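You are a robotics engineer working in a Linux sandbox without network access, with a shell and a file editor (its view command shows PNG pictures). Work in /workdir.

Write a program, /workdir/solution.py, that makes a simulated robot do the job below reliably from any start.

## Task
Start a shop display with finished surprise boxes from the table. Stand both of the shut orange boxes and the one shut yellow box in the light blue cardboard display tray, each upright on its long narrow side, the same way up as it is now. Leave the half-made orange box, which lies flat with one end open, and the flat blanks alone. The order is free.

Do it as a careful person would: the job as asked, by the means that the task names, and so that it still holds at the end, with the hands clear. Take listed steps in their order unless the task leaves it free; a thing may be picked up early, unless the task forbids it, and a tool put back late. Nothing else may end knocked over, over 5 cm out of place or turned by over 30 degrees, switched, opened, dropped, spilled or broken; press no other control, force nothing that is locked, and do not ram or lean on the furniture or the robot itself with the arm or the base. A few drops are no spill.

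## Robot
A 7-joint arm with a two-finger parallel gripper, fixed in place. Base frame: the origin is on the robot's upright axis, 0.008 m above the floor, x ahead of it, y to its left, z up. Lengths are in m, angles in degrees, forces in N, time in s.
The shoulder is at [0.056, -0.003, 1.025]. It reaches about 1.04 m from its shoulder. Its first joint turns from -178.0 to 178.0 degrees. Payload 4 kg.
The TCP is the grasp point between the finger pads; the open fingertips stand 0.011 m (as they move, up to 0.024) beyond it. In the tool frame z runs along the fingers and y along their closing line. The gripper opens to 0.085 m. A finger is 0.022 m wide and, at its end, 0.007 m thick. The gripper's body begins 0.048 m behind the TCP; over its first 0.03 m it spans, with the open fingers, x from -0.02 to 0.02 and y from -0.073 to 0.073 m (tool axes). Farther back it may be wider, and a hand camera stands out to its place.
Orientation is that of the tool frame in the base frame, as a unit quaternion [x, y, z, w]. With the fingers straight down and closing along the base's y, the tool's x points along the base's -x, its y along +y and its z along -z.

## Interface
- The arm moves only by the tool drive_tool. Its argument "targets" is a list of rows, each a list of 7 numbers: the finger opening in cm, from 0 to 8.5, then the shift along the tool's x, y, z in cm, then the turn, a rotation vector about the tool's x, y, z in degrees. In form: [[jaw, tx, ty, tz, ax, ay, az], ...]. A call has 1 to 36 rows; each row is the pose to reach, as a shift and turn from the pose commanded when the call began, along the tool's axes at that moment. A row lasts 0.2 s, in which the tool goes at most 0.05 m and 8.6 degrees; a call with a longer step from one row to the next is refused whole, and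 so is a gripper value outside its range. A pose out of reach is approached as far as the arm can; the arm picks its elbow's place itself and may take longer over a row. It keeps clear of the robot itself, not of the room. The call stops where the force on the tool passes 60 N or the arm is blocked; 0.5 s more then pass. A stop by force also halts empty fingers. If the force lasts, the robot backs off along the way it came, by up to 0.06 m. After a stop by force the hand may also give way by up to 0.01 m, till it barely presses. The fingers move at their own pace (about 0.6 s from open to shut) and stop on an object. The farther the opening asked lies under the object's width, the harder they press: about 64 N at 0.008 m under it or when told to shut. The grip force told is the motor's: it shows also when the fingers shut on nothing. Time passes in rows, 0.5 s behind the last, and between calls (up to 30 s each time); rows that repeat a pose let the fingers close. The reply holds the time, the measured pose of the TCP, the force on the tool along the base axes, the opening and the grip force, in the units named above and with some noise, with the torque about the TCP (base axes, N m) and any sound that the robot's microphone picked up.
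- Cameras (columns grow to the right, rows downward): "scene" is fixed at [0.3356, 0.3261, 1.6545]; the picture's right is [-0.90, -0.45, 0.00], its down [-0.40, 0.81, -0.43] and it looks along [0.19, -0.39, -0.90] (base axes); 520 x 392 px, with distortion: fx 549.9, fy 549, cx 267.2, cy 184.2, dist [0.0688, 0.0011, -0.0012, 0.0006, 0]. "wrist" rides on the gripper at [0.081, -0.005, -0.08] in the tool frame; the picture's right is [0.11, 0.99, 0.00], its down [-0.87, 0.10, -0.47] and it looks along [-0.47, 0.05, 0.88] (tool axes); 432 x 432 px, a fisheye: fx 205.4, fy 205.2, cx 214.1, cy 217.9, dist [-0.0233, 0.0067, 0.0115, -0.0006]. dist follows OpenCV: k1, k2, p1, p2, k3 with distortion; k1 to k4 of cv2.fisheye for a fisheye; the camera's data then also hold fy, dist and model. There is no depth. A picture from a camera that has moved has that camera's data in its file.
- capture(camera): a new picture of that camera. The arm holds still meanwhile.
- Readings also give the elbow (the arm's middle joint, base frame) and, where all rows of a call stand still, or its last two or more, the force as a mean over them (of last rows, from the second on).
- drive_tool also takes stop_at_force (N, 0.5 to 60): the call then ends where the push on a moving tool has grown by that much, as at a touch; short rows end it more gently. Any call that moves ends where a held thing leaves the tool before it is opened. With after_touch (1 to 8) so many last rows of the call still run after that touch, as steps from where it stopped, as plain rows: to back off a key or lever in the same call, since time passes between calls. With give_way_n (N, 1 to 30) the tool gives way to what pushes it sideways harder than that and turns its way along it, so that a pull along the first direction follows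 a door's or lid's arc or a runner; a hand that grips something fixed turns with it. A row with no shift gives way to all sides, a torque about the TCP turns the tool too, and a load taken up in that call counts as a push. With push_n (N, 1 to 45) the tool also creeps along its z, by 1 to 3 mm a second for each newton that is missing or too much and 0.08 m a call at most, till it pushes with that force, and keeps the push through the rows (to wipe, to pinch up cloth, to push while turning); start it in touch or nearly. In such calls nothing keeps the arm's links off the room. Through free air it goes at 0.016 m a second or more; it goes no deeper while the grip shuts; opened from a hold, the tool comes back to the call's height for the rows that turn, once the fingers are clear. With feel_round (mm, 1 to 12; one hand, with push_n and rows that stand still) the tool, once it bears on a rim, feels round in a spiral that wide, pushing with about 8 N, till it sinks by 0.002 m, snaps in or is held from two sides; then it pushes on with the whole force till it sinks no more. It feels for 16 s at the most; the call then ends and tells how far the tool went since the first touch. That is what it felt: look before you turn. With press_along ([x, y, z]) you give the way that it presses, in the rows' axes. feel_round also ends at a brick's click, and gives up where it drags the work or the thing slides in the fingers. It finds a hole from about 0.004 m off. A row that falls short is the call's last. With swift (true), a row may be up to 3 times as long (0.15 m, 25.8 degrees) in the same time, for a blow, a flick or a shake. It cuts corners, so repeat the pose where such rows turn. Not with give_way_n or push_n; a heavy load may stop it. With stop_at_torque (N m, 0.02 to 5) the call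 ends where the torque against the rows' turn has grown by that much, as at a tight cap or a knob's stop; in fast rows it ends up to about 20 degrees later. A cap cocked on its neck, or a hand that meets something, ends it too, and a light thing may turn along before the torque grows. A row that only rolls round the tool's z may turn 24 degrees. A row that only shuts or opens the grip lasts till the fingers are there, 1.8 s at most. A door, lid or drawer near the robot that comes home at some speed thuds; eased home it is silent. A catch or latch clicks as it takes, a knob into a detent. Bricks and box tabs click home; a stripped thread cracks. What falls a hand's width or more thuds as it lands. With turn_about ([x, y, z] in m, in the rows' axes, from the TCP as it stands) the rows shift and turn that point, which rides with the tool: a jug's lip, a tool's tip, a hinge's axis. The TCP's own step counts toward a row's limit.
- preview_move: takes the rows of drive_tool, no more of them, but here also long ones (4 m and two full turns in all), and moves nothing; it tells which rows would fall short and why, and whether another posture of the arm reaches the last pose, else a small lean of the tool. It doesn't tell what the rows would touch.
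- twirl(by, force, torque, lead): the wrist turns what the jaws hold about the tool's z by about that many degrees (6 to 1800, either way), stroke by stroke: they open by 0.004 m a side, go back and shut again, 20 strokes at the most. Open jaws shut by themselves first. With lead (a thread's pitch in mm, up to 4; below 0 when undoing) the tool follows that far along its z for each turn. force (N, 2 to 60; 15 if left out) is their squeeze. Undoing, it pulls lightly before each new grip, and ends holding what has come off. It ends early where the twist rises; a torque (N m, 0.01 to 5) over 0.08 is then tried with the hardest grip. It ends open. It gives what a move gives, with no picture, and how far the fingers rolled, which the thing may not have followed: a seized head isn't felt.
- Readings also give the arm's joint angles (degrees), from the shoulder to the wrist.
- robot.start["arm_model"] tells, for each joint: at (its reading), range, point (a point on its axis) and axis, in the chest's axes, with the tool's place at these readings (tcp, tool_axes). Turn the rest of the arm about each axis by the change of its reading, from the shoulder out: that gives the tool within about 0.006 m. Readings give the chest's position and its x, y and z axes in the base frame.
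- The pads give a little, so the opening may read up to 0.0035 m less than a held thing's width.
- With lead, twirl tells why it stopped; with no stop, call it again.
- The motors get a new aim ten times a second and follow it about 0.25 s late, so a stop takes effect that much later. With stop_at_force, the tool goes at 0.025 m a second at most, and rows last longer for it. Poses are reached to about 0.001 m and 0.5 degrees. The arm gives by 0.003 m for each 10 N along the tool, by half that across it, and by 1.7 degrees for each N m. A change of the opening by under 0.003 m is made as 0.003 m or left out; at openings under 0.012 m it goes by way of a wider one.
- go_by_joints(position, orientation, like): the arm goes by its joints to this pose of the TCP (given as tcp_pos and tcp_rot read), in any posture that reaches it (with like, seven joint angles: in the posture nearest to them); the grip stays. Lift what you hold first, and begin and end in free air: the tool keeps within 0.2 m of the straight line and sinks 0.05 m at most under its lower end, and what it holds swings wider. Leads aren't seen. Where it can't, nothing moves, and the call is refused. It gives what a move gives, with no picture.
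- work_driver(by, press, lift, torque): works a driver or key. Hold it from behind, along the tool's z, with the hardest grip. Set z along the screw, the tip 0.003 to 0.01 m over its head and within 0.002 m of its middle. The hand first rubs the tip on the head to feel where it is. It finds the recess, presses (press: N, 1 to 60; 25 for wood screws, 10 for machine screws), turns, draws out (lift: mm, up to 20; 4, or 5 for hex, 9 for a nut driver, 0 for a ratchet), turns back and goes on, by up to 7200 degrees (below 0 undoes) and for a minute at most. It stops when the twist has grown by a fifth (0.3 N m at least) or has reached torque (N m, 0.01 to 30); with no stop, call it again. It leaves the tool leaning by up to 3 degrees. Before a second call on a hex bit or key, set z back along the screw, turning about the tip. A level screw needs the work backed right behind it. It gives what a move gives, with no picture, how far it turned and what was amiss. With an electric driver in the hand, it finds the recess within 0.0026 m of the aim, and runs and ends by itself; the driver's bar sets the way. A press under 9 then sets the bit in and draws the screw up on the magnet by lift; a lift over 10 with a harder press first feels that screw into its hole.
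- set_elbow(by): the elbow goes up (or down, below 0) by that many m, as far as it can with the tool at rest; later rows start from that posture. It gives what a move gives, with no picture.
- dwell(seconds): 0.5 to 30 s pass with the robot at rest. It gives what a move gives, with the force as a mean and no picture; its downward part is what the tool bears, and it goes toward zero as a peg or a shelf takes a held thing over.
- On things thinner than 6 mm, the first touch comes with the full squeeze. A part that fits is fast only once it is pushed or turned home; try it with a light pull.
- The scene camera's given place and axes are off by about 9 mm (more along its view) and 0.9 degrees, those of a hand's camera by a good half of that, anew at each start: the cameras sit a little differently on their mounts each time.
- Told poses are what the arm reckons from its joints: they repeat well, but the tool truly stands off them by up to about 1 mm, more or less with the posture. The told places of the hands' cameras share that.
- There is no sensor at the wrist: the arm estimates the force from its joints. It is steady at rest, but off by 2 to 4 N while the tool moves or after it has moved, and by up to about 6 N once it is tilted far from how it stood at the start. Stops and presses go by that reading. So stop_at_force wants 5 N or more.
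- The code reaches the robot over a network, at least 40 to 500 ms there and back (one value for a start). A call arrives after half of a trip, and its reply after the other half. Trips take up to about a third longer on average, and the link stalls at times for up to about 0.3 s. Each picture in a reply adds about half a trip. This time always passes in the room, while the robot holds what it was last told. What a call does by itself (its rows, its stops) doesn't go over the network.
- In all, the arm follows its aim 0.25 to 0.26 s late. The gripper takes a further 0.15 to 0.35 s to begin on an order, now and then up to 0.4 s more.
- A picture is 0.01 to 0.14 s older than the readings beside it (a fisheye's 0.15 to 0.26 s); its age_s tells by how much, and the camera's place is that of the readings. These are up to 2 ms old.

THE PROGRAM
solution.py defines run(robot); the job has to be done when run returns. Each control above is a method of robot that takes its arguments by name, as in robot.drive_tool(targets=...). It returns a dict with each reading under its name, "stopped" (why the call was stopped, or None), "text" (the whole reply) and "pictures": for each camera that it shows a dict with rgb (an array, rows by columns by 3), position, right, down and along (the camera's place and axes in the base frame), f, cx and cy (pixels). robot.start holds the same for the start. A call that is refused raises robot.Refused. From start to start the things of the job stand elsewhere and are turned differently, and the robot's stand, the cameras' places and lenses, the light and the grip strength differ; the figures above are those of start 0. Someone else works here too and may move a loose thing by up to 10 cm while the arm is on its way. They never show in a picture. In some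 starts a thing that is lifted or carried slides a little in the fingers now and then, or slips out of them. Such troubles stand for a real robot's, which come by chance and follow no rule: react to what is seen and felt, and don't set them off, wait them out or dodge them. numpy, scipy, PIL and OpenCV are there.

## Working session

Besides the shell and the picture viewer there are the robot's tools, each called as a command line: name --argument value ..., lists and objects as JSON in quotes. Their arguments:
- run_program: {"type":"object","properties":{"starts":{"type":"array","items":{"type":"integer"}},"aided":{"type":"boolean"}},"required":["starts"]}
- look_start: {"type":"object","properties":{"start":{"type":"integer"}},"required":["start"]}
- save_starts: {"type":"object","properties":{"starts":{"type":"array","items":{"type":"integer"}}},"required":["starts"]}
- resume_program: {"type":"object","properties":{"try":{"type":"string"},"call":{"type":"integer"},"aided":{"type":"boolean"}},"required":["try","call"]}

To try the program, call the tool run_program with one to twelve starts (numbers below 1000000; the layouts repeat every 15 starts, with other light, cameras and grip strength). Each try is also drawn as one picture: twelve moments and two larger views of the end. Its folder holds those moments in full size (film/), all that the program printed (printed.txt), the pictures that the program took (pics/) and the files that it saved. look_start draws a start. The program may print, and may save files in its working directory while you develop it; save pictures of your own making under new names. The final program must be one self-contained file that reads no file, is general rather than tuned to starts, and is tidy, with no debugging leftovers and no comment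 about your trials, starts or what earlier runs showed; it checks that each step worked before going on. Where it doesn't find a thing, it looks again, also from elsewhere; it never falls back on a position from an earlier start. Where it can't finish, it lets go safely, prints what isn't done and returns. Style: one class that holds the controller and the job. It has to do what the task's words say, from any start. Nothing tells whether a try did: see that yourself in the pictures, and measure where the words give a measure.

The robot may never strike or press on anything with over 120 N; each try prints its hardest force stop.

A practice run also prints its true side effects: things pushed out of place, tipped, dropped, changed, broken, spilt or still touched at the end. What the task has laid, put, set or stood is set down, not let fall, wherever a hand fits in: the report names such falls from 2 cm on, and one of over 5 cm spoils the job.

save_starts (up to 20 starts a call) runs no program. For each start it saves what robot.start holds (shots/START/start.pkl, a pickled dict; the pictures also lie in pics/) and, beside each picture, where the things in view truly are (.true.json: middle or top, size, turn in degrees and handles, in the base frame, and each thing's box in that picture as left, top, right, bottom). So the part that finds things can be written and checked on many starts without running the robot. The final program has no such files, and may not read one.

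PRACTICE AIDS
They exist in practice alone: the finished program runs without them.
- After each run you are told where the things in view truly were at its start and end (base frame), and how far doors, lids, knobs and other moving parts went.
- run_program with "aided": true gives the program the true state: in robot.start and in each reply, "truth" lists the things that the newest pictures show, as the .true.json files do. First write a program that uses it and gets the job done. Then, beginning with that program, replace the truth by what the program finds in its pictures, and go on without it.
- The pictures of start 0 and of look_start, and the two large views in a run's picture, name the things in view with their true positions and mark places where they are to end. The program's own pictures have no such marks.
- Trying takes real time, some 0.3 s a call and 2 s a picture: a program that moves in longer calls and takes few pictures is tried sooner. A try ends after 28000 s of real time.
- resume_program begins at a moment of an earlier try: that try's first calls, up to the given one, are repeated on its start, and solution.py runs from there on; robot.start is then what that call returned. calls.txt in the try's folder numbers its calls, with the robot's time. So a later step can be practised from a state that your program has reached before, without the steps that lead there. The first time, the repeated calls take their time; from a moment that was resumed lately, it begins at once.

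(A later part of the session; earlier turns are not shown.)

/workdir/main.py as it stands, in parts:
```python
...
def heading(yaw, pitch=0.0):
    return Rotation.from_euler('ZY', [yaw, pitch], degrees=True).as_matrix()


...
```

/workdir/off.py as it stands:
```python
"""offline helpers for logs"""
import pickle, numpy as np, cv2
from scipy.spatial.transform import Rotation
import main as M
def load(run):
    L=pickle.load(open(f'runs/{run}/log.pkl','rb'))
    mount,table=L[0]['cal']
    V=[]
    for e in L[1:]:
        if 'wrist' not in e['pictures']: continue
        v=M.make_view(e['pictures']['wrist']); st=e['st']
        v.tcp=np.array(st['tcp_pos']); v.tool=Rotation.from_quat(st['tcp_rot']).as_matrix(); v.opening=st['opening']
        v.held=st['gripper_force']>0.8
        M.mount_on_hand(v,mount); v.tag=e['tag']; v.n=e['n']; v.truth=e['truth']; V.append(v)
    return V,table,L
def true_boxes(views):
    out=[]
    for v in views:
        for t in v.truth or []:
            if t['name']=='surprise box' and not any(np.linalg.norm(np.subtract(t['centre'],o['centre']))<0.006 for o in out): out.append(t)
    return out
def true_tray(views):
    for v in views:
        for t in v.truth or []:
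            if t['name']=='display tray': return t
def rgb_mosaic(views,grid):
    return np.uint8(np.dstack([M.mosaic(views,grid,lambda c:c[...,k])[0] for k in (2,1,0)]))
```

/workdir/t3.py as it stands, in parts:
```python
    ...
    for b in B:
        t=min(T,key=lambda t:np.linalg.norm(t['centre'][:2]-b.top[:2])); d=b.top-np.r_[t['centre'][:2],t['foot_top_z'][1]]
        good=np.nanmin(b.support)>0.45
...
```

run_program --starts '[2,7,23,27,28,29,30,31,32,33]' --aided true

```text
start 2: the program ran to its end; ended at 376 s after 245 calls; force stops 0; side effects: none; picture: runs/016_start2/film.png
truly, at the start (base frame, m): surprise box middle [0.673, 0.119, 0.78], turned -61.0 degrees; display tray top [0.722, -0.003, 0.749], turned -94.0 degrees; surprise box middle [0.644, 0.184, 0.78], turned -97.0 degrees; surprise box middle [0.58, -0.024, 0.78], turned -4.0 degrees
truly, at the end (base frame, m): surprise box middle [0.717, -0.043, 0.782], turned -94.0 degrees; display tray top [0.722, -0.002, 0.749], turned -94.0 degrees; surprise box middle [0.72, -0.003, 0.782], turned -94.0 degrees; surprise box middle [0.722, 0.04, 0.782], turned -94.0 degrees; rightmost orange flat box blank top left dust flap middle [0.701, -0.18, 0.753], turned to -0.0 degrees (shut -30.0, open 110.0); half-made box top lid tab middle [0.646, -0.134, 0.769], turned to 90.0 degrees (shut 0.0, open 90.0); leftmost orange flat box blank top lid middle [0.743, -0.168, 0.749], turned to 90.0 degrees (shut 0.0, open 100.0); leftmost orange flat box blank top left dust flap middle [0.732, -0.129, 0.749], turned to -0.0 degrees (shut -30.0, open 110.0); leftmost orange flat box blank top lid tab middle [0.757, -0.165, 0.749], turned to -0.0 degrees (shut 0.0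, open 90.0); leftmost orange flat box blank top right dust flap middle [0.744, -0.19, 0.75], turned to 0.0 degrees (shut -30.0, open 110.0); leftmost orange flat box blank front panel middle [0.687, -0.16, 0.751], turned to 3.0 degrees (shut 1.0, open 179.0); half-made box side panel middle [0.654, -0.183, 0.763], turned to 90.0 degrees (shut 3.0, open 90.0); rightmost orange flat box blank top lid tab middle [0.737, -0.204, 0.751], turned to -0.0 degrees (shut 0.0, open 90.0); rightmost orange flat box blank top lid middle [0.726, -0.212, 0.751], turned to 89.8 degrees (shut 0.0, open 100.0); half-made box front panel middle [0.626, -0.167, 0.772], turned to 90.0 degrees (shut 1.0, open 179.0); rightmost orange flat box blank top right dust fla middle [0.735, -0.232, 0.753], turned to 0.0 degrees (shut -30.0, open 110.0)
truly, parts that move: half-made box barcode panel turns from 1 (shut) to 179 (open) degrees: 90 at the start, 90 to 90 on the way, 90 at the end; half-made box top lid tab turns from 0 (shut) to 90 (open) degrees: 90 at the start, 90 to 90 on the way, 90 at the end; half-made box front panel turns from 1 (shut) to 179 (open) degrees: 90 at the start, 90 to 90 on the way, 90 at the end; half-made box bottom flap turns from 0 (shut) to 100 (open) degrees: 90 at the start, 90 to 90 on the way, 90 at the end; half-made box bottom flap tab turns from 0 (shut) to 90 (open) degrees: 0 at the start, 0 to 0 on the way, 0 at the end; yellow surprise box lid turns from 0 (shut) to 100 (open) degrees: 0 at the start, 0 to 0 on the way, 0 at the end; half-made box top lid turns from 0 (shut) to 100 (open) degrees: -0 at the start, -0 to -0 on the way, -0 at the end; leftmost orange flat box blank barcode panel turns from 1 (shut) to 179 (open) degrees: 3 at the start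, 3 to 3 on the way, 3 at the end
164 set_down/sink/move [0.7206, -0.0021, 0.8601] 0.0177 ['stopped in row 8: the held thing left the tool; the commanded pose is now the measured one']
3 of 3 boxes stand in the tray.

start 7: the program ran to its end; ended at 254 s after 168 calls; force stops 0; side effects: none; picture: runs/016_start7/film.png
truly, at the start (base frame, m): surprise box middle [0.574, 0.143, 0.784], turned 70.0 degrees; display tray top [0.664, 0.022, 0.753], turned -88.0 degrees; surprise box middle [0.567, 0.199, 0.784], turned -91.0 degrees; surprise box middle [0.525, -0.014, 0.784], turned 2.0 degrees; yellow surprise box lid middle [0.523, 0.031, 0.784], turned to 0.0 degrees (shut 0.0, open 100.0); half-made box barcode panel middle [0.558, -0.139, 0.764], turned to 90.0 degrees (shut 1.0, open 179.0); half-made box top lid tab middle [0.602, -0.116, 0.773], turned to 90.0 degrees (shut 0.0, open 90.0); half-made box front panel middle [0.587, -0.152, 0.775], turned to 90.0 degrees (shut 1.0, open 179.0); half-made box top lid middle [0.605, -0.111, 0.764], turned to -0.0 degrees (shut 0.0, open 100.0); half-made box bottom flap middle [0.565, -0.2, 0.776], turned to 90.0 degrees (shut 0.0, open 100.0); half-made box bottom flap tab middle [0.559, -0.213, 0.777], turned to 0.0 degrees (shut 0.0, open 90.0); leftmost orange surprise box lid middle [0.532, 0.158, 0.784], turned to -0.0 degrees (shut 0.0, open 100.0); display tray middle [0.664, 0.022, 0.804], turned -88.0 degrees; leftmost orange flat box blank front panel middle [0.646, -0.138, 0.754], turned to 3.0 degrees (shut 1.0, open 179.0); rightmost orange flat box blank top left dust flap middle [0.663, -0.156, 0.756], turned to -0.0 degrees (shut -30.0, open 110.0); rightmost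 orange flat box blank bottom flap middle [0.596, -0.238, 0.756], turned to 90.0 degrees (shut 0.0, open 100.0)
truly, at the end (base frame, m): surprise box middle [0.664, -0.014, 0.785], turned 93.0 degrees; display tray top [0.663, 0.025, 0.753], turned -88.0 degrees; surprise box middle [0.662, 0.023, 0.785], turned -87.0 degrees; surprise box middle [0.659, 0.066, 0.785], turned -88.0 degrees; surprise box middle [0.664, 0.267, 0.784], turned -78.0 degrees; surprise box middle [0.656, 0.297, 0.784], turned -77.0 degrees; surprise box middle [0.554, 0.255, 0.784], turned -89.0 degrees; surprise box middle [0.555, 0.283, 0.784], turned -85.0 degrees; surprise box middle [0.648, 0.324, 0.784], turned -79.0 degrees; surprise box middle [0.551, 0.308, 0.784], turned -84.0 degrees; surprise box middle [0.646, 0.349, 0.784], turned -77.0 degrees; surprise box middle [0.55, 0.333, 0.784], turned -85.0 degrees; surprise box middle [0.645, 0.374, 0.784], turned -77.0 degrees; surprise box middle [0.551, 0.357, 0.784], turned -85.0 degrees; surprise box middle [0.645, 0.398, 0.784], turned -79.0 degrees; surprise box middle [0.552, 0.384, 0.784], turned -85.0 degrees
truly, parts that move: yellow surprise box lid turns from 0 (shut) to 100 (open) degrees: 0 at the start, 0 to 0 on the way, 0 at the end; half-made box barcode panel turns from 1 (shut) to 179 (open) degrees: 90 at the start, 90 to 90 on the way, 90 at the end; half-made box top lid tab turns from 0 (shut) to 90 (open) degrees: 90 at the start, 90 to 90 on the way, 90 at the end; half-made box front panel turns from 1 (shut) to 179 (open) degrees: 90 at the start, 90 to 90 on the way, 90 at the end; half-made box top lid turns from 0 (shut) to 100 (open) degrees: -0 at the start, -0 to -0 on the way, -0 at the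 end; half-made box bottom flap turns from 0 (shut) to 100 (open) degrees: 90 at the start, 90 to 90 on the way, 90 at the end; half-made box bottom flap tab turns from 0 (shut) to 90 (open) degrees: 0 at the start, 0 to 0 on the way, 0 at the end; leftmost orange surprise box lid turns from 0 (shut) to 100 (open) degrees: -0 at the start, -0 to -0 on the way, 0 at the end
3 of 3 boxes stand in the tray.

start 23: the program ran to its end; ended at 196 s after 150 calls; force stops 0; side effects: none; picture: runs/016_start23/film.png
truly, at the start (base frame, m): surprise box middle [0.548, 0.111, 0.786], turned -89.0 degrees; display tray top [0.661, -0.007, 0.755], turned -89.0 degrees; surprise box middle [0.544, 0.157, 0.786], turned 79.0 degrees; surprise box middle [0.53, 0.003, 0.786], turned 17.0 degrees; surprise box middle [0.555, 0.33, 0.786], turned -86.0 degrees; surprise box middle [0.556, 0.357, 0.786], turned -86.0 degrees; surprise box middle [0.551, 0.408, 0.786], turned -87.0 degrees; surprise box middle [0.556, 0.383, 0.786], turned -87.0 degrees; surprise box middle [0.553, 0.306, 0.786], turned -86.0 degrees; surprise box middle [0.551, 0.433, 0.786], turned -88.0 degrees; surprise box middle [0.554, 0.281, 0.786], turned -85.0 degrees; surprise box middle [0.554, 0.457, 0.786], turned -89.0 degrees; surprise box middle [0.557, 0.256, 0.786], turned -86.0 degrees; rightmost orange surprise box lid middle [0.499, 0.165, 0.786], turned to 0.0 degrees (shut 0.0, open 100.0); surprise box middle [0.553, 0.482, 0.786], turned -89.0 degrees; surprise box middle [0.556, 0.228, 0.786], turned -90.0 degrees
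truly, at the end (base frame, m): surprise box middle [0.658, 0.036, 0.787], turned -89.0 degrees; display tray top [0.661, -0.007, 0.755], turned -89.0 degrees; surprise box middle [0.659, -0.008, 0.787], turned 91.0 degrees; surprise box middle [0.659, -0.05, 0.787], turned -89.0 degrees; surprise box middle [0.556, 0.228, 0.786], turned -90.0 degrees; surprise box middle [0.666, 0.238, 0.786], turned -79.0 degrees; surprise box middle [0.557, 0.256, 0.786], turned -86.0 degrees; surprise box middle [0.658, 0.268, 0.786], turned -78.0 degrees; surprise box middle [0.554, 0.281, 0.786], turned -85.0 degrees; rightmost orange surprise box lid tab middle [0.62, 0.0, 0.787], turned to 90.0 degrees (shut 0.0, open 90.0); surprise box middle [0.652, 0.296, 0.786], turned -80.0 degrees; rightmost orange surprise box lid middle [0.614, -0.009, 0.787], turned to 0.0 degrees (shut 0.0, open 100.0); surprise box middle [0.553, 0.306, 0.786], turned -86.0 degrees; display tray middle [0.661, -0.007, 0.81], turned -89.0 degrees; surprise box middle [0.65, 0.321, 0.786], turned -78.0 degrees; surprise box middle [0.555, 0.33, 0.786], turned -86.0 degrees
truly, parts that move: rightmost orange surprise box lid turns from 0 (shut) to 100 (open) degrees: 0 at the start, 0 to 0 on the way, 0 at the end; yellow surprise box lid turns from 0 (shut) to 100 (open) degrees: 0 at the start, 0 to 0 on the way, 0 at the end; half-made box top lid tab turns from 0 (shut) to 90 (open) degrees: 90 at the start, 90 to 90 on the way, 90 at the end; half-made box barcode panel turns from 1 (shut) to 179 (open) degrees: 90 at the start, 90 to 90 on the way, 90 at the end; half-made box top lid turns from 0 (shut) to 100 (open) degrees: -0 at the start, -0 to -0 on the way, -0 at the end; half-made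 box front panel turns from 1 (shut) to 179 (open) degrees: 90 at the start, 90 to 90 on the way, 90 at the end; half-made box bottom flap turns from 0 (shut) to 100 (open) degrees: 90 at the start, 90 to 90 on the way, 90 at the end; half-made box bottom flap tab turns from 0 (shut) to 90 (open) degrees: 0 at the start, 0 to 0 on the way, 0 at the end
3 of 3 boxes stand in the tray.

start 27: the program ran to its end; ended at 311 s after 189 calls; force stops 0; side effects: none; picture: runs/016_start27/film.png
truly, at the start (base frame, m): surprise box middle [0.678, 0.104, 0.773], turned -75.0 degrees; display tray top [0.733, -0.023, 0.742], turned -90.0 degrees; surprise box middle [0.699, 0.181, 0.773], turned -91.0 degrees; surprise box middle [0.615, -0.04, 0.773], turned -32.0 degrees
truly, at the end (base frame, m): surprise box middle [0.73, -0.067, 0.775], turned -90.0 degrees; surprise box middle [0.729, -0.022, 0.775], turned -90.0 degrees; surprise box middle [0.73, 0.022, 0.775], turned -90.0 degrees; surprise box middle [0.744, 0.223, 0.773], turned -80.0 degrees; surprise box middle [0.736, 0.252, 0.773], turned -79.0 degrees; surprise box middle [0.73, 0.28, 0.773], turned -81.0 degrees; surprise box middle [0.729, 0.305, 0.773], turned -79.0 degrees; surprise box middle [0.633, 0.215, 0.773], turned -91.0 degrees; surprise box middle [0.635, 0.243, 0.773], turned -87.0 degrees; surprise box middle [0.632, 0.268, 0.773], turned -86.0 degrees; surprise box middle [0.729, 0.33, 0.773], turned -79.0 degrees; surprise box middle [0.632, 0.293, 0.773], turned -87.0 degrees; surprise box middle [0.729, 0.354, 0.773], turned -81.0 degrees; surprise box middle [0.634, 0.317, 0.773], turned -87.0 degrees; bottom green flat box blank bottom flap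 tab middle [0.851, 0.216, 0.743], turned to 0.0 degrees (shut 0.0, open 90.0); surprise box middle [0.636, 0.344, 0.773], turned -87.0 degrees
truly, parts that move: half-made box barcode panel turns from 1 (shut) to 179 (open) degrees: 90 at the start, 90 to 90 on the way, 90 at the end; yellow surprise box lid turns from 0 (shut) to 100 (open) degrees: 0 at the start, 0 to 0 on the way, 0 at the end; second-from-left green surprise box lid tab turns from 0 (shut) to 90 (open) degrees: 90 at the start, 90 to 90 on the way, 90 at the end; half-made box top lid tab turns from 0 (shut) to 90 (open) degrees: 90 at the start, 90 to 90 on the way, 90 at the end; half-made box top lid turns from 0 (shut) to 100 (open) degrees: -0 at the start, -0 to -0 on the way, -0 at the end; half-made box front panel turns from 1 (shut) to 179 (open) degrees: 90 at the start, 90 to 90 on the way, 90 at the end; half-made box side panel turns from 3 (shut) to 90 (open) degrees: 90 at the start, 90 to 90 on the way, 90 at the end; leftmost orange flat box blank front panel turns from 1 (shut) to 179 (open) degrees: 3 at the start, 3 to 3 on the way, 3 at the end
139 straddle/sink/move [0.7002, 0.1811, 0.8233] 0.0267 ["stopped in row 3: the force on the tool changed by as much as was asked; the commanded pose now lies on the 
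140 straddle/sink/move [0.7003, 0.181, 0.8231] 0.0267 ["stopped in row 3: the force on the tool changed by as much as was asked; the commanded pose now lies on the 
141 straddle/sink/move [0.7002, 0.1811, 0.823] 0.0267 ["stopped in row 3: the force on the tool changed by as much as was asked; the commanded pose now lies on the 
145 straddle/sink/move [0.7001, 0.1821, 0.8232] 0.0267 ["stopped in row 3: the force on the tool changed by as much as was asked; the commanded pose now lies on the 
146 straddle/sink/move [0.7007, 0.1829, 0.8232] 0.0267 ["stopped in row 4: the force on the tool changed by as much as was asked; the commanded pose now lies on the 
147 straddle/sink/move [0.7006, 0.1829, 0.8231] 0.0267 ["stopped in row 4: the force on the tool changed by as much as was asked; the commanded pose now lies on the 
3 of 3 boxes stand in the tray.

start 28: the program ran to its end; ended at 203 s after 161 calls; force stops 0; side effects: none; picture: runs/016_start28/film.png
truly, at the start (base frame, m): surprise box middle [0.638, 0.12, 0.774], turned -91.0 degrees; display tray top [0.747, -0.002, 0.743], turned -91.0 degrees; surprise box middle [0.66, 0.181, 0.774], turned -94.0 degrees; surprise box middle [0.605, -0.066, 0.774], turned 177.0 degrees; half-made box barcode panel middle [0.632, -0.157, 0.755], turned to 90.0 degrees (shut 1.0, open 179.0); half-made box top lid tab middle [0.678, -0.136, 0.764], turned to 90.0 degrees (shut 0.0, open 90.0); surprise box middle [0.65, 0.237, 0.774], turned -92.0 degrees; half-made box front panel middle [0.66, -0.171, 0.766], turned to 90.0 degrees (shut 1.0, open 179.0)
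truly, at the end (base frame, m): surprise box middle [0.744, -0.042, 0.776], turned -91.0 degrees; display tray top [0.747, -0.001, 0.743], turned -91.0 degrees; surprise box middle [0.745, -0.001, 0.776], turned -91.0 degrees; surprise box middle [0.745, 0.041, 0.776], turned 89.0 degrees; surprise box middle [0.76, 0.243, 0.774], turned -81.0 degrees; surprise box middle [0.753, 0.273, 0.774], turned -80.0 degrees; surprise box middle [0.65, 0.237, 0.774], turned -92.0 degrees; surprise box middle [0.652, 0.265, 0.774], turned -88.0 degrees; surprise box middle [0.748, 0.301, 0.774], turned -82.0 degrees; surprise box middle [0.65, 0.29, 0.774], turned -87.0 degrees; surprise box middle [0.747, 0.326, 0.774], turned -80.0 degrees; surprise box middle [0.65, 0.315, 0.774], turned -88.0 degrees; surprise box middle [0.748, 0.351, 0.774], turned -80.0 degrees; surprise box middle [0.652, 0.339, 0.774], turned -88.0 degrees; surprise box middle [0.748, 0.375, 0.774], turned -82.0 degrees; surprise box middle [0.655, 0.366, 0.774], turned -88.0 degrees
truly, parts that move: half-made box barcode panel turns from 1 (shut) to 179 (open) degrees: 90 at the start, 90 to 90 on the way, 90 at the end; half-made box top lid tab turns from 0 (shut) to 90 (open) degrees: 90 at the start, 90 to 90 on the way, 90 at the end; half-made box front panel turns from 1 (shut) to 179 (open) degrees: 90 at the start, 90 to 90 on the way, 90 at the end; leftmost orange surprise box lid turns from 0 (shut) to 100 (open) degrees: -0 at the start, -0 to -0 on the way, 0 at the end; fifth-from-left green surprise box lid tab turns from 0 (shut) to 90 (open) degrees: 90 at the start, 90 to 90 on the way, 90 at the end; second-from-left green surprise box lid tab turns from 0 (shut) to 90 (open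) degrees: 90 at the start, 90 to 90 on the way, 90 at the end; half-made box top lid turns from 0 (shut) to 100 (open) degrees: -0 at the start, -0 to -0 on the way, -0 at the end; leftmost orange flat box blank barcode panel turns from 1 (shut) to 179 (open) degrees: 3 at the start, 3 to 3 on the way, 3 at the end
3 of 3 boxes stand in the tray.

start 29: the program ran to its end; ended at 216 s after 152 calls; force stops 0; side effects: none; picture: runs/016_start29/film.png
truly, at the start (base frame, m): surprise box middle [0.674, 0.068, 0.78], turned -93.0 degrees; display tray top [0.719, -0.067, 0.749], turned -96.0 degrees; surprise box middle [0.626, 0.113, 0.78], turned -98.0 degrees; surprise box middle [0.576, -0.083, 0.78], turned -6.0 degrees; yellow surprise box lid middle [0.581, -0.037, 0.78], turned to 0.0 degrees (shut 0.0, open 100.0); half-made box barcode panel middle [0.591, -0.211, 0.761], turned to 90.0 degrees (shut 1.0, open 179.0); half-made box bottom flap middle [0.589, -0.272, 0.773], turned to 90.0 degrees (shut 0.0, open 100.0); half-made box bottom flap tab middle [0.582, -0.284, 0.774], turned to 0.0 degrees (shut 0.0, open 90.0); half-made box front panel middle [0.617, -0.227, 0.772], turned to 90.0 degrees (shut 1.0, open 179.0); half-made box top lid tab middle [0.638, -0.194, 0.77], turned to 90.0 degrees (shut 0.0, open 90.0); half-made box top lid middle [0.641, -0.19, 0.76], turned to -0.0 degrees (shut 0.0, open 100.0); rightmost orange flat box blank bottom flap tab middle [0.602, -0.322, 0.752], turned to 0.0 degrees (shut 0.0, open 90.0); rightmost orange flat box blank bottom flap middle [0.614, -0.315, 0.753], turned to 90.0 degrees (shut 0.0, open 100.0); leftmost orange flat box blank front panel middle [0.678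, -0.223, 0.751], turned to 3.0 degrees (shut 1.0, open 179.0); rightmost orange flat box blank front panel middle [0.66, -0.287, 0.754], turned to 8.0 degrees (shut 1.0, open 179.0); rightmost orange flat box blank top left dust flap middle [0.692, -0.243, 0.753], turned to -0.0 degrees (shut -30.0, open 110.0)
truly, at the end (base frame, m): surprise box middle [0.713, -0.106, 0.782], turned -96.0 degrees; surprise box middle [0.716, -0.067, 0.782], turned -96.0 degrees; surprise box middle [0.722, -0.027, 0.782], turned -96.0 degrees; surprise box middle [0.644, 0.179, 0.78], turned -97.0 degrees; surprise box middle [0.754, 0.176, 0.78], turned -86.0 degrees; surprise box middle [0.649, 0.207, 0.78], turned -93.0 degrees; surprise box middle [0.75, 0.206, 0.78], turned -85.0 degrees; surprise box middle [0.648, 0.232, 0.78], turned -92.0 degrees; surprise box middle [0.747, 0.235, 0.78], turned -87.0 degrees; surprise box middle [0.651, 0.257, 0.78], turned -93.0 degrees; surprise box middle [0.749, 0.26, 0.78], turned -85.0 degrees; surprise box middle [0.655, 0.281, 0.78], turned -93.0 degrees; surprise box middle [0.751, 0.285, 0.78], turned -85.0 degrees; surprise box middle [0.66, 0.307, 0.78], turned -93.0 degrees; surprise box middle [0.754, 0.309, 0.78], turned -87.0 degrees; surprise box middle [0.663, 0.333, 0.78], turned -94.0 degrees
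truly, parts that move: yellow surprise box lid turns from 0 (shut) to 100 (open) degrees: 0 at the start, 0 to 0 on the way, 0 at the end; half-made box barcode panel turns from 1 (shut) to 179 (open) degrees: 90 at the start, 90 to 90 on the way, 90 at the end; half-made box bottom flap turns from 0 (shut) to 100 (open) degrees: 90 at the start, 90 to 90 on the way, 90 at the end; half-made box bottom flap tab turns from 0 (shut) to 90 (open) degrees: 0 at the start, 0 to 0 on the way, 0 at the end; half-made box front panel turns from 1 (shut) to 179 (open) degrees: 90 at the start, 90 to 90 on the way, 90 at the end; half-made box top lid tab turns from 0 (shut) to 90 (open) degrees: 90 at the start, 90 to 90 on the way, 90 at the end; half-made box top lid turns from 0 (shut) to 100 (open) degrees: -0 at the start, -0 to -0 on the way, -0 at the end; rightmost orange flat box blank bottom flap tab turns from 0 (shut) to 90 (open) degrees: 0 at the start, 0 to 0 on the way, 0 at the end
3 of 3 boxes stand in the tray.

start 30: the program ran to its end; ended at 225 s after 180 calls; force stops 0; side effects: none; picture: runs/016_start30/film.png
truly, at the start (base frame, m): surprise box middle [0.552, 0.155, 0.774], turned -92.0 degrees; display tray top [0.659, 0.032, 0.743], turned -92.0 degrees; surprise box middle [0.587, 0.208, 0.774], turned -94.0 degrees; surprise box middle [0.524, 0.076, 0.774], turned -6.0 degrees; surprise box middle [0.565, 0.324, 0.774], turned -88.0 degrees; surprise box middle [0.566, 0.349, 0.774], turned -89.0 degrees; surprise box middle [0.567, 0.299, 0.774], turned -89.0 degrees; surprise box middle [0.565, 0.271, 0.774], turned -93.0 degrees; surprise box middle [0.568, 0.373, 0.774], turned -89.0 degrees; surprise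 box middle [0.571, 0.4, 0.774], turned -89.0 degrees; surprise box middle [0.572, 0.426, 0.774], turned -90.0 degrees; surprise box middle [0.568, 0.451, 0.774], turned -90.0 degrees; surprise box middle [0.569, 0.476, 0.774], turned -91.0 degrees; yellow surprise box lid middle [0.528, 0.121, 0.774], turned to 0.0 degrees (shut 0.0, open 100.0); surprise box middle [0.573, 0.5, 0.774], turned -92.0 degrees; surprise box middle [0.573, 0.525, 0.774], turned -92.0 degrees
truly, at the end (base frame, m): surprise box middle [0.656, -0.01, 0.776], turned -91.0 degrees; display tray top [0.659, 0.032, 0.743], turned -92.0 degrees; surprise box middle [0.658, 0.074, 0.776], turned -91.0 degrees; surprise box middle [0.657, 0.032, 0.776], turned -91.0 degrees; half-made box top lid tab middle [0.588, -0.102, 0.763], turned to 90.0 degrees (shut 0.0, open 90.0); rightmost orange flat box blank top left dust flap middle [0.646, -0.145, 0.747], turned to -0.0 degrees (shut -30.0, open 110.0); half-made box side panel middle [0.598, -0.151, 0.757], turned to 90.0 degrees (shut 3.0, open 90.0); leftmost orange flat box blank top left dust flap middle [0.674, -0.093, 0.743], turned to -0.0 degrees (shut -30.0, open 110.0); leftmost orange flat box blank top lid middle [0.686, -0.132, 0.743], turned to 90.0 degrees (shut 0.0, open 100.0); leftmost orange flat box blank front panel middle [0.63, -0.127, 0.745], turned to 3.0 degrees (shut 1.0, open 179.0); half-made box front panel middle [0.57, -0.136, 0.766], turned to 90.0 degrees (shut 1.0, open 179.0); leftmost orange flat box blank top lid tab middle [0.7, -0.129, 0.743], turned to -0.0 degrees (shut 0.0, open 90.0); leftmost orange flat box blank top right dust flap middle [0.689, -0.154, 0.744], turned to 0.0 degrees (shut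 -30.0, open 110.0); half-made box top lid middle [0.591, -0.097, 0.754], turned to -0.0 degrees (shut 0.0, open 100.0); rightmost orange flat box blank top lid tab middle [0.683, -0.169, 0.745], turned to -0.0 degrees (shut 0.0, open 90.0); rightmost orange flat box blank top lid middle [0.671, -0.177, 0.745], turned to 89.8 degrees (shut 0.0, open 100.0)
truly, parts that move: yellow surprise box lid turns from 0 (shut) to 100 (open) degrees: 0 at the start, 0 to 0 on the way, 0 at the end; half-made box barcode panel turns from 1 (shut) to 179 (open) degrees: 90 at the start, 90 to 90 on the way, 90 at the end; half-made box top lid tab turns from 0 (shut) to 90 (open) degrees: 90 at the start, 90 to 90 on the way, 90 at the end; half-made box front panel turns from 1 (shut) to 179 (open) degrees: 90 at the start, 90 to 90 on the way, 90 at the end; half-made box top lid turns from 0 (shut) to 100 (open) degrees: -0 at the start, -0 to -0 on the way, -0 at the end; half-made box bottom left dust flap turns from -30 (shut) to 110 (open) degrees: -0 at the start, -0 to -0 on the way, -0 at the end; half-made box bottom flap turns from 0 (shut) to 100 (open) degrees: 90 at the start, 90 to 90 on the way, 90 at the end; half-made box bottom flap tab turns from 0 (shut) to 90 (open) degrees: 0 at the start, 0 to 0 on the way, 0 at the end
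3 of 3 boxes stand in the tray.

start 31: the program ran to its end; ended at 227 s after 193 calls; force stops 0; side effects: none; picture: runs/016_start31/film.png
truly, at the start (base frame, m): surprise box middle [0.605, 0.117, 0.773], turned -93.0 degrees; display tray top [0.71, -0.008, 0.742], turned -93.0 degrees; surprise box middle [0.693, 0.146, 0.773], turned -17.0 degrees; surprise box middle [0.568, -0.032, 0.773], turned -3.0 degrees; half-made box bottom flap tab middle [0.584, -0.233, 0.766], turned to 0.0 degrees (shut 0.0, open 90.0); half-made box bottom flap middle [0.591, -0.221, 0.766], turned to 90.0 degrees (shut 0.0, open 100.0); half-made box barcode panel middle [0.59, -0.159, 0.754], turned to 90.0 degrees (shut 1.0, open 179.0); half-made box front panel middle [0.617, -0.174, 0.764], turned to 90.0 degrees (shut 1.0, open 179.0); half-made box top lid tab middle [0.636, -0.14, 0.762], turned to 90.0 degrees (shut 0.0, open 90.0); yellow surprise box lid middle [0.57, 0.014, 0.773], turned to 0.0 degrees (shut 0.0, open 100.0); rightmost orange flat box blank bottom flap tab middle [0.607, -0.269, 0.745], turned to 0.0 degrees (shut 0.0, open 90.0); half-made box top lid middle [0.639, -0.135, 0.753], turned to -0.0 degrees (shut 0.0, open 100.0); rightmost orange flat box blank bottom flap middle [0.619, -0.261, 0.745], turned to 90.0 degrees (shut 0.0, open 100.0)
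truly, at the end (base frame, m): surprise box middle [0.705, -0.052, 0.774], turned -93.0 degrees; surprise box middle [0.707, -0.01, 0.774], turned -93.0 degrees; surprise box middle [0.71, 0.033, 0.774], turned -93.0 degrees; surprise box middle [0.732, 0.236, 0.773], turned -83.0 degrees; surprise box middle [0.726, 0.266, 0.773], turned -82.0 degrees; surprise box middle [0.722, 0.294, 0.773], turned -84.0 degrees; surprise box middle [0.621, 0.233, 0.773], turned -94.0 degrees; surprise box middle [0.625, 0.261, 0.773], turned -90.0 degrees; surprise box middle [0.722, 0.319, 0.773], turned -82.0 degrees; surprise box middle [0.623, 0.286, 0.773], turned -89.0 degrees; bottom green flat box blank bottom flap tab middle [0.839, 0.225, 0.743], turned to 0.0 degrees (shut 0.0, open 90.0); toy bicycle middle [0.849, 0.16, 0.743], turned -115.0 degrees; toy car middle [0.595, 0.205, 0.746], turned -5.0 degrees; second-from-top green flat box blank bottom flap t middle [0.855, 0.208, 0.746], turned to 0.0 degrees (shut 0.0, open 90.0); surprise box middle [0.723, 0.344, 0.773], turned -82.0 degrees; toy dinosaur middle [0.83, 0.092, 0.746], turned -110.0 degrees
truly, parts that move: half-made box bottom flap tab turns from 0 (shut) to 90 (open) degrees: 0 at the start, 0 to 0 on the way, 0 at the end; half-made box bottom flap turns from 0 (shut) to 100 (open) degrees: 90 at the start, 90 to 90 on the way, 90 at the end; half-made box barcode panel turns from 1 (shut) to 179 (open) degrees: 90 at the start, 90 to 90 on the way, 90 at the end; half-made box front panel turns from 1 (shut) to 179 (open) degrees: 90 at the start, 90 to 90 on the way, 90 at the end; half-made box top lid tab turns from 0 (shut) to 90 (open) degrees: 90 at the start, 90 to 90 on the way,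 90 at the end; yellow surprise box lid turns from 0 (shut) to 100 (open) degrees: 0 at the start, 0 to 0 on the way, 0 at the end; rightmost orange flat box blank bottom flap tab turns from 0 (shut) to 90 (open) degrees: 0 at the start, 0 to 0 on the way, 0 at the end; half-made box top lid turns from 0 (shut) to 100 (open) degrees: -0 at the start, -0 to -0 on the way, -0 at the end
3 of 3 boxes stand in the tray.

start 32: the program ran to its end; ended at 215 s after 162 calls; force stops 0; side effects: none; picture: runs/016_start32/film.png
truly, at the start (base frame, m): surprise box middle [0.673, 0.119, 0.78], turned -61.0 degrees; display tray top [0.722, -0.003, 0.749], turned -94.0 degrees; surprise box middle [0.644, 0.184, 0.78], turned -97.0 degrees; surprise box middle [0.58, -0.024, 0.78], turned -4.0 degrees; half-made box bottom flap tab middle [0.593, -0.226, 0.773], turned to 0.0 degrees (shut 0.0, open 90.0); half-made box bottom flap middle [0.6, -0.213, 0.773], turned to 90.0 degrees (shut 0.0, open 100.0); half-made box barcode panel middle [0.599, -0.152, 0.761], turned to 90.0 degrees (shut 1.0, open 179.0); half-made box front panel middle [0.626, -0.167, 0.772], turned to 90.0 degrees (shut 1.0, open 179.0); half-made box top lid tab middle [0.646, -0.134, 0.769], turned to 90.0 degrees (shut 0.0, open 90.0); rightmost orange flat box blank bottom flap tab middle [0.615, -0.262, 0.752], turned to 0.0 degrees (shut 0.0, open 90.0); yellow surprise box lid middle [0.582, 0.021, 0.78], turned to 0.0 degrees (shut 0.0, open 100.0); rightmost orange flat box blank bottom flap middle [0.626, -0.255, 0.753], turned to 90.0 degrees (shut 0.0, open 100.0); half-made box top lid middle [0.649, -0.129, 0.76], turned to -0.0 degrees (shut 0.0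, open 100.0); rightmost orange flat box blank front panel middle [0.671, -0.226, 0.754], turned to 8.0 degrees (shut 1.0, open 179.0); rightmost orange flat box blank bottom right dust  middle [0.651, -0.287, 0.751], turned to 0.0 degrees (shut -30.0, open 110.0); leftmost orange flat box blank front panel middle [0.687, -0.16, 0.751], turned to 3.0 degrees (shut 1.0, open 179.0)
truly, at the end (base frame, m): surprise box middle [0.717, -0.042, 0.782], turned -94.0 degrees; surprise box middle [0.72, -0.002, 0.782], turned -94.0 degrees; surprise box middle [0.723, 0.039, 0.782], turned -94.0 degrees; surprise box middle [0.747, 0.241, 0.78], turned -84.0 degrees; surprise box middle [0.742, 0.271, 0.78], turned -83.0 degrees; surprise box middle [0.637, 0.24, 0.78], turned -95.0 degrees; surprise box middle [0.641, 0.268, 0.78], turned -91.0 degrees; surprise box middle [0.738, 0.3, 0.78], turned -85.0 degrees; surprise box middle [0.64, 0.293, 0.78], turned -90.0 degrees; surprise box middle [0.739, 0.325, 0.78], turned -83.0 degrees; surprise box middle [0.641, 0.318, 0.78], turned -91.0 degrees; surprise box middle [0.74, 0.349, 0.78], turned -83.0 degrees; surprise box middle [0.645, 0.342, 0.78], turned -91.0 degrees; toy car middle [0.802, 0.214, 0.753], turned 30.0 degrees; surprise box middle [0.742, 0.373, 0.78], turned -85.0 degrees; surprise box middle [0.649, 0.369, 0.78], turned -91.0 degrees
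truly, parts that move: half-made box bottom flap tab turns from 0 (shut) to 90 (open) degrees: 0 at the start, 0 to 0 on the way, 0 at the end; half-made box bottom flap turns from 0 (shut) to 100 (open) degrees: 90 at the start, 90 to 90 on the way, 90 at the end; half-made box barcode panel turns from 1 (shut) to 179 (open) degrees: 90 at the start, 90 to 90 on the way, 90 at the end; half-made box front panel turns from 1 (shut) to 179 (open) degrees: 90 at the start, 90 to 90 on the way, 90 at the end; half-made box top lid tab turns from 0 (shut) to 90 (open) degrees: 90 at the start, 90 to 90 on the way, 90 at the end; rightmost orange flat box blank bottom flap tab turns from 0 (shut) to 90 (open) degrees: 0 at the start, 0 to 0 on the way, 0 at the end; yellow surprise box lid turns from 0 (shut) to 100 (open) degrees: 0 at the start, 0 to 0 on the way, 0 at the end; rightmost orange flat box blank bottom flap turns from 0 (shut) to 100 (open) degrees: 90 at the start, 90 to 90 on the way, 90 at the end
3 of 3 boxes stand in the tray.

start 33: the program ran to its end; ended at 228 s after 155 calls; force stops 0; side effects: none; picture: runs/016_start33/film.png
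truly, at the start (base frame, m): surprise box middle [0.661, 0.138, 0.777], turned 81.0 degrees; display tray top [0.715, 0.011, 0.746], turned -90.0 degrees; surprise box middle [0.68, 0.202, 0.777], turned -95.0 degrees; surprise box middle [0.575, -0.018, 0.777], turned 0.0 degrees; half-made box bottom flap tab middle [0.6, -0.219, 0.77], turned to 0.0 degrees (shut 0.0, open 90.0); half-made box bottom flap middle [0.607, -0.206, 0.77], turned to 90.0 degrees (shut 0.0, open 100.0); rightmost orange flat box blank bottom flap tab middle [0.625, -0.254, 0.749], turned to 0.0 degrees (shut 0.0, open 90.0); rightmost orange flat box blank bottom flap middle [0.636, -0.246, 0.749], turned to 90.0 degrees (shut 0.0, open 100.0); half-made box front panel middle [0.63, -0.159, 0.768], turned to 90.0 degrees (shut 1.0, open 179.0); half-made box barcode panel middle [0.602, -0.145, 0.758], turned to 90.0 degrees (shut 1.0, open 179.0); rightmost orange flat box blank bottom right dust  middle [0.662, -0.277, 0.748], turned to 0.0 degrees (shut -30.0, open 110.0); half-made box side panel middle [0.659, -0.173, 0.76], turned to 90.0 degrees (shut 3.0, open 90.0); rightmost orange flat box blank front panel middle [0.679, -0.214, 0.75], turned to 8.0 degrees (shut 1.0, open 179.0); small tray middle [0.681, -0.399, 0.757], turned -100.0 degrees; half-made box top lid tab middle [0.648, -0.124, 0.766], turned to 90.0 degrees (shut 0.0, open 90.0); rightmost orange flat box blank side panel middle [0.703, -0.247, 0.749], turned to 8.0 degrees (shut 3.0, open 90.0)
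truly, at the end (base frame, m): surprise box middle [0.713, -0.028, 0.778], turned 90.0 degrees; surprise box middle [0.713, 0.012, 0.778], turned -90.0 degrees; surprise box middle [0.713, 0.053, 0.778], turned -90.0 degrees; surprise box middle [0.726, 0.256, 0.777], turned -80.0 degrees; surprise box middle [0.719, 0.286, 0.777], turned -79.0 degrees; surprise box middle [0.713, 0.314, 0.777], turned -81.0 degrees; surprise box middle [0.616, 0.249, 0.777], turned -91.0 degrees; surprise box middle [0.618, 0.277, 0.777], turned -87.0 degrees; surprise box middle [0.712, 0.339, 0.777], turned -79.0 degrees; surprise box middle [0.615, 0.302, 0.777], turned -86.0 degrees; surprise box middle [0.712, 0.364, 0.777], turned -79.0 degrees; surprise box middle [0.615, 0.327, 0.777], turned -87.0 degrees; surprise box middle [0.617, 0.351, 0.777], turned -87.0 degrees; surprise box middle [0.712, 0.388, 0.777], turned -81.0 degrees; bottom green flat box blank bottom flap tab middle [0.833, 0.25, 0.747], turned to 0.0 degrees (shut 0.0, open 90.0); surprise box middle [0.619, 0.378, 0.777], turned -87.0 degrees
truly, parts that move: half-made box bottom flap tab turns from 0 (shut) to 90 (open) degrees: 0 at the start, 0 to 0 on the way, 0 at the end; half-made box bottom flap turns from 0 (shut) to 100 (open) degrees: 90 at the start, 90 to 90 on the way, 90 at the end; rightmost orange flat box blank bottom flap tab turns from 0 (shut) to 90 (open) degrees: 0 at the start, 0 to 0 on the way, 0 at the end; rightmost orange flat box blank bottom flap turns from 0 (shut) to 100 (open) degrees: 90 at the start, 90 to 90 on the way, 90 at the end; half-made box front panel turns from 1 (shut) to 179 (open) degrees: 90 at the start, 90 to 90 on the way, 90 at the end; half-made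 box barcode panel turns from 1 (shut) to 179 (open) degrees: 90 at the start, 90 to 90 on the way, 90 at the end; rightmost orange flat box blank bottom right dust  turns from -30 (shut) to 110 (open) degrees: 0 at the start, 0 to 0 on the way, 0 at the end; half-made box side panel turns from 3 (shut) to 90 (open) degrees: 90 at the start, 90 to 90 on the way, 90 at the end
3 of 3 boxes stand in the tray.
```

```bash
cd /workdir && cp main.py v1_main.py && grep -vE "PREVIEW every" runs/016_start27/trace.txt | awk '($1>=133 && $1<=153)' | cut -c1-120; grep "## pick" runs/016_start27/trace.txt; grep "## scan" runs/016_start27/trace.txt | sed -n 2p | cut -c1-130; echo; grep -vE "PREVIEW|look_down_on|set_jaws" runs/016_start2/trace.txt | awk '($1>=158)' | cut -c1-130 | head -16; for r in runs/016*; do grep "grip/set_jaws" $r/trace.txt | awk '$12<0.022 && $13>0.5 {printf "%s ", $13}'; echo; done
```

```text
133 pick/travel/move 217.7 [0.6999, 0.181, 0.8967] [-0.7, -0.2] [-0.6, 0.7, -1.3] 0.0267 0.2 q [34, 67, -175] 
134 new/pick/move 220.2 [0.7005, 0.1801, 0.8435] [-0.5, 0.0] [0.8, -1.9, -0.3] 0.0267 0.1 q [35, 65, -173] 
135 new/pick/look 221.7 [0.7005, 0.1801, 0.8434] [-0.5, 0.0] [0.9, -2.0, -0.3] 0.0267 0.1 q [35, 65, -173] 
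137 pick/straddle/move 223.8 [0.6998, 0.1806, 0.8327] [-1.5, 0.2] [0.8, -1.0, -1.0] 0.0267 0.2 q [35, 65, -174] 
138 straddle/sink/move 225.9 [0.7, 0.1814, 0.8243] [-1.5, 0.0] [0.6, -1.0, 0.5] 0.0267 0.0 q [35, 65, -173] 
139 straddle/sink/move 227.3 [0.7002, 0.1811, 0.8233] [-1.5, -0.1] [0.2, -1.6, 1.3] 0.0267 0.2 q [35, 65, -173] ["stoppe
140 straddle/sink/move 228.9 [0.7003, 0.181, 0.8231] [-1.5, -0.1] [-0.1, -0.1, 1.5] 0.0267 0.1 q [35, 64, -173] ["stoppe
141 straddle/sink/move 230.6 [0.7002, 0.1811, 0.823] [-1.5, -0.1] [-0.6, -0.6, 1.0] 0.0267 0.1 q [35, 64, -173] ["stoppe
142 straddle/rise/move 232.4 [0.6995, 0.1809, 0.8365] [-1.5, 0.2] [-0.6, -0.3, -1.0] 0.0267 0.1 q [35, 64, -174] 
143 pick/straddle/move 233.5 [0.7005, 0.1831, 0.8327] [-1.5, -0.1] [0.9, -1.3, -0.7] 0.0267 0.0 q [35, 64, -174] 
144 straddle/sink/move 235.6 [0.6997, 0.1819, 0.8237] [-1.5, -0.1] [1.2, 0.8, -1.6] 0.0267 0.1 q [35, 64, -174] 
145 straddle/sink/move 237.1 [0.7001, 0.1821, 0.8232] [-1.1, -0.0] [-0.5, -0.2, 0.3] 0.0267 0.0 q [35, 64, -174] ["stopp
146 straddle/sink/move 238.7 [0.7007, 0.1829, 0.8232] [-1.1, -0.0] [0.1, -1.1, 0.3] 0.0267 0.1 q [35, 64, -174] ["stoppe
147 straddle/sink/move 240.4 [0.7006, 0.1829, 0.8231] [-1.6, -0.1] [-0.7, -0.5, 1.4] 0.0267 0.1 q [35, 63, -174] ["stopp
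148 straddle/rise/move 242.1 [0.7002, 0.1828, 0.8363] [-1.6, -0.1] [0.9, -0.5, -1.9] 0.0267 0.1 q [35, 64, -175] 
149 pick/straddle/move 243.4 [0.6995, 0.1796, 0.8329] [-1.6, -0.0] [-0.8, 1.1, -0.5] 0.0267 0.0 q [35, 63, -174] 
150 straddle/sink/move 245.5 [0.7007, 0.179, 0.8248] [-1.1, -0.0] [0.7, -0.4, -0.4] 0.0267 0.0 q [35, 63, -173] 
151 straddle/sink/move 247.2 [0.6997, 0.1793, 0.8137] [-1.1, -0.0] [1.2, 0.6, -0.2] 0.0267 0.1 q [35, 63, -173] 
152 pick/grip/set_jaws 249.1 [0.6997, 0.1791, 0.8137] [-1.1, -0.0] [1.0, 0.5, -0.3] 0.0209 0.0 q [35, 63, -173] 
153 pick/grip/set_jaws 251.0 [0.6997, 0.1791, 0.8137] [-1.1, -0.0] [1.1, 0.5, -0.3] 0.0248 0.0 q [35, 63, -173] 
## pick ('[-0.00010249  0.          0.00177417]', -0.0, 0.025, 0.0345, (0,))
## pick ('[-0.00011991 -0.          0.00180702]', -0.0, 0.025, 0.0345, (0,))
## pick ('[ 0.00027055  0.         -0.00750593]', -0.0, 0.015, 0.0265, (0,))
## scan (True, 0.7433, ([0.7305, -0.0221, 0.7433], -0.1, 0.1522), [([0.6998, 0.1811, 0.8062], -0.6, [1.0, 1.0, 1.0, 1.0]), ([0.731

159 carry/rise/move 259.6 [0.6448, 0.1834, 0.8959] [-7.5, -0.2] [0.0, 1.2, -1.0] 0.0196 4.4 q [43, 67, -176] 
161 carry/travel/move 263.1 [0.7205, -0.0024, 0.8954] [-3.8, -0.5] [-0.8, 3.8, 0.3] 0.0196 4.3 q [18, 65, -162] 
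162 transfer/place/look 264.5 [0.7205, -0.0024, 0.8959] [-3.9, -0.5] [0.0, 3.5, 0.6] 0.0196 4.3 q [18, 65, -162] 
164 set_down/sink/move 267.2 [0.7206, -0.0021, 0.8601] [-3.8, -0.1] [-0.1, 1.8, 1.2] 0.0177 0.0 q [19, 64, -161] ['stopped in row 
165 scan/rise/move 268.7 [0.7211, -0.0023, 0.9099] [-3.9, -0.2] [0.4, 0.7, -2.4] 0.0177 0.2 q [17, 64, -163] 
179 pick/travel/move 284.1 [0.7238, -0.0023, 0.9035] [-4.6, 0.3] [-0.2, 2.5, -0.4] 0.0275 0.0 q [17, 64, -164] 
180 new/pick/move 285.6 [0.7235, -0.0004, 0.8523] [-5.0, -0.1] [0.3, 1.7, 1.7] 0.0275 0.0 q [19, 63, -162] 
181 new/pick/look 287.0 [0.7239, -0.0007, 0.8528] [-5.0, -0.1] [0.2, 1.5, 1.7] 0.0275 0.1 q [19, 63, -162] 
183 pick/straddle/move 288.9 [0.7236, -0.0016, 0.8402] [-5.6, -0.1] [0.4, 2.0, 0.3] 0.0275 0.1 q [19, 63, -162] 
184 straddle/sink/move 290.9 [0.7236, -0.0018, 0.8334] [-5.0, -0.1] [0.8, 1.6, 2.2] 0.0275 0.0 q [19, 62, -162] 
185 straddle/sink/move 293.1 [0.7235, -0.002, 0.8116] [-5.5, 0.2] [1.6, 1.4, 0.9] 0.0275 0.1 q [19, 62, -162] 
203 carry/rise/move 326.7 [0.7235, -0.0025, 0.8957] [-5.6, 0.2] [0.2, 1.8, -0.3] 0.0196 3.7 q [17, 64, -165] 
205 carry/travel/move 328.0 [0.7207, -0.0028, 0.8946] [-3.8, -0.1] [1.5, 1.7, -1.3] 0.0196 4.1 q [18, 63, -162] 
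206 transfer/place/look 329.3 [0.7206, -0.0031, 0.8943] [-3.9, 0.0] [1.6, 1.9, -1.3] 0.0196 4.7 q [18, 63, -162] 
208 set_down/sink/move 333.6 [0.7195, -0.0026, 0.8207] [-3.9, 0.1] [1.0, 2.4, 1.1] 0.0196 4.6 q [20, 62, -159] 
209 set_down/sink/move 336.7 [0.7206, -0.0032, 0.8119] [-3.9, 0.0] [0.6, 1.4, 2.6] 0.0196 4.7 q [19, 62, -159] 
0.9 1.7 1.8 2.2 2.7 5.1 2.0 1.9 2.0 3.4 4.9 0.8 2.2 1.9 2.0 3.1 2.8 4.2 0.9 1.7 2.0 1.6 3.6 4.5 
1.6 0.9 4.3 1.2 1.2 4.2 1.1 1.1 3.4 1.5 4.6 
1.2 2.5 3.5 3.3 3.7 6.9 1.2 2.4 2.9 4.5 1.1 2.7 2.8 2.9 4.2 
2.1 0.9 5.1 2.2 5.3 4.6 6.4 
1.3 3.6 1.7 4.4 2.7 1.4 4.7 1.6 0.8 4.6 
1.0 4.4 1.5 5.2 3.1 6.2 
1.2 0.6 4.4 2.3 1.3 5.0 1.9 0.9 4.7 
0.7 3.0 4.3 1.2 2.9 3.6 4.9 1.0 3.1 4.3 
1.4 0.8 4.5 2.9 1.2 5.0 1.5 0.6 5.0 
0.8 2.6 3.2 3.7 4.7 1.4 3.3 2.9 3.3 4.4 2.0 2.9 3.5 5.0 
```

```bash
cd /workdir && cat > stat.py <<'EOF'
import sys,glob,re
from off import *
for r in sorted(sum([glob.glob(f'runs/{a}*') for a in sys.argv[1:]],[])):
    V,table,L=load(r[5:])
    T=true_boxes(V[:6]); tz=np.mean([t['foot_top_z'][0] for t in T]+[t['centre'][2]-0.032 for t in T])
    t0=[t for t in L[0]['truth'] if t['name'] in('surprise box',)]
    tr=true_tray(V[:6]); c=np.array(tr['top'])
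    moved=[t['centre'] for t in t0 if np.linalg.norm(np.subtract(t['centre'],c))<0.23 and min(np.linalg.norm(np.subtract(t['centre'],o['centre'])) for o in true_boxes(V[4:8]))>0.004]
    near=sum(np.linalg.norm(np.subtract(t['centre'],c)[:2])<0.25 and (np.subtract(t['centre'],c)@M.heading(tr['yaw']+90))[1]<0.22 for t in T)
    hand=[]
    for v in V:
        if v.held:
            b=min((t for t in v.truth if t['name']=='surprise box'),key=lambda t:np.linalg.norm(t['centre']-v.tcp))
            d=(b['centre']-v.tcp)@v.tool; hand.append((round(d[0]*1e3),round(d[2]*1e3),b['tilt']))
    print(r[5:],'table err %.1f'%(1e3*(table-tz)),'n',near,moved or '',hand)
EOF
mv stat.py stats.py; python3 stats.py 008 016
```

```text
008_start16 table err 0.9 n 3  [(0, 30, 0), (1, 31, 0), (0, 30, 0)]
008_start17 table err 1.8 n 3  [(2, 47, 2), (2, 31, 0), (1, 31, 0)]
008_start18 table err 0.9 n 3  [(0, 30, 0), (0, 29, 0), (0, 31, 0)]
008_start2 table err 0.8 n 3  []
008_start20 table err 1.1 n 3  [(0, 32, 0), (2, 31, 1), (3, 30, 0)]
008_start21 table err 1.1 n 3  [(0, 33, 1), (14, 30, 0), (2, 30, 0)]
008_start22 table err 0.6 n 3  [(1, 30, 0), (-1, 30, 1), (1, 30, 1)]
008_start23 table err 0.4 n 3  [(-1, 31, 0), (0, 30, 0)]
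008_start24 table err -0.8 n 3  [(1, 29, 0), (-1, 31, 0), (0, 29, 0)]
008_start25 table err 0.3 n 3  [(0, 30, 0), (0, 31, 0), (1, 31, 1)]
008_start26 table err 0.6 n 3  [(1, 29, 1), (1, 30, 1), (0, 30, 1)]
008_start7 table err 1.5 n 3  [(0, 42, 0)]
016_start2 table err 1.4 n 3  [(0, 31, 0), (1, 30, 0), (1, 36, 0), (1, 30, 1)]
016_start23 table err -0.1 n 3  [(1, 30, 1), (-3, 31, 0), (0, 30, 0)]
016_start27 table err 2.3 n 3  [(1, 32, 0), (1, 31, 0), (0, 41, 1)]
016_start28 table err 1.3 n 3  [(2, 30, 0), (1, 31, 0), (1, 31, 0)]
016_start29 table err 0.7 n 3  [(0, 30, 0), (7, 30, 0), (1, 30, 0)]
016_start30 table err 0.6 n 3  [(1, 30, 0), (2, 30, 0), (1, 30, 0)]
016_start31 table err 0.8 n 3  [(0, 31, 0), (0, 31, 1), (-1, 30, 0)]
016_start32 table err 0.6 n 3  [(1, 31, 0), (1, 30, 0), (1, 30, 0)]
016_start33 table err 0.3 n 3  [(0, 30, 0), (0, 31, 0), (1, 30, 0)]
016_start7 table err -0.2 n 3  [(-2, 31, 1), (0, 29, 0), (0, 30, 0)]
```

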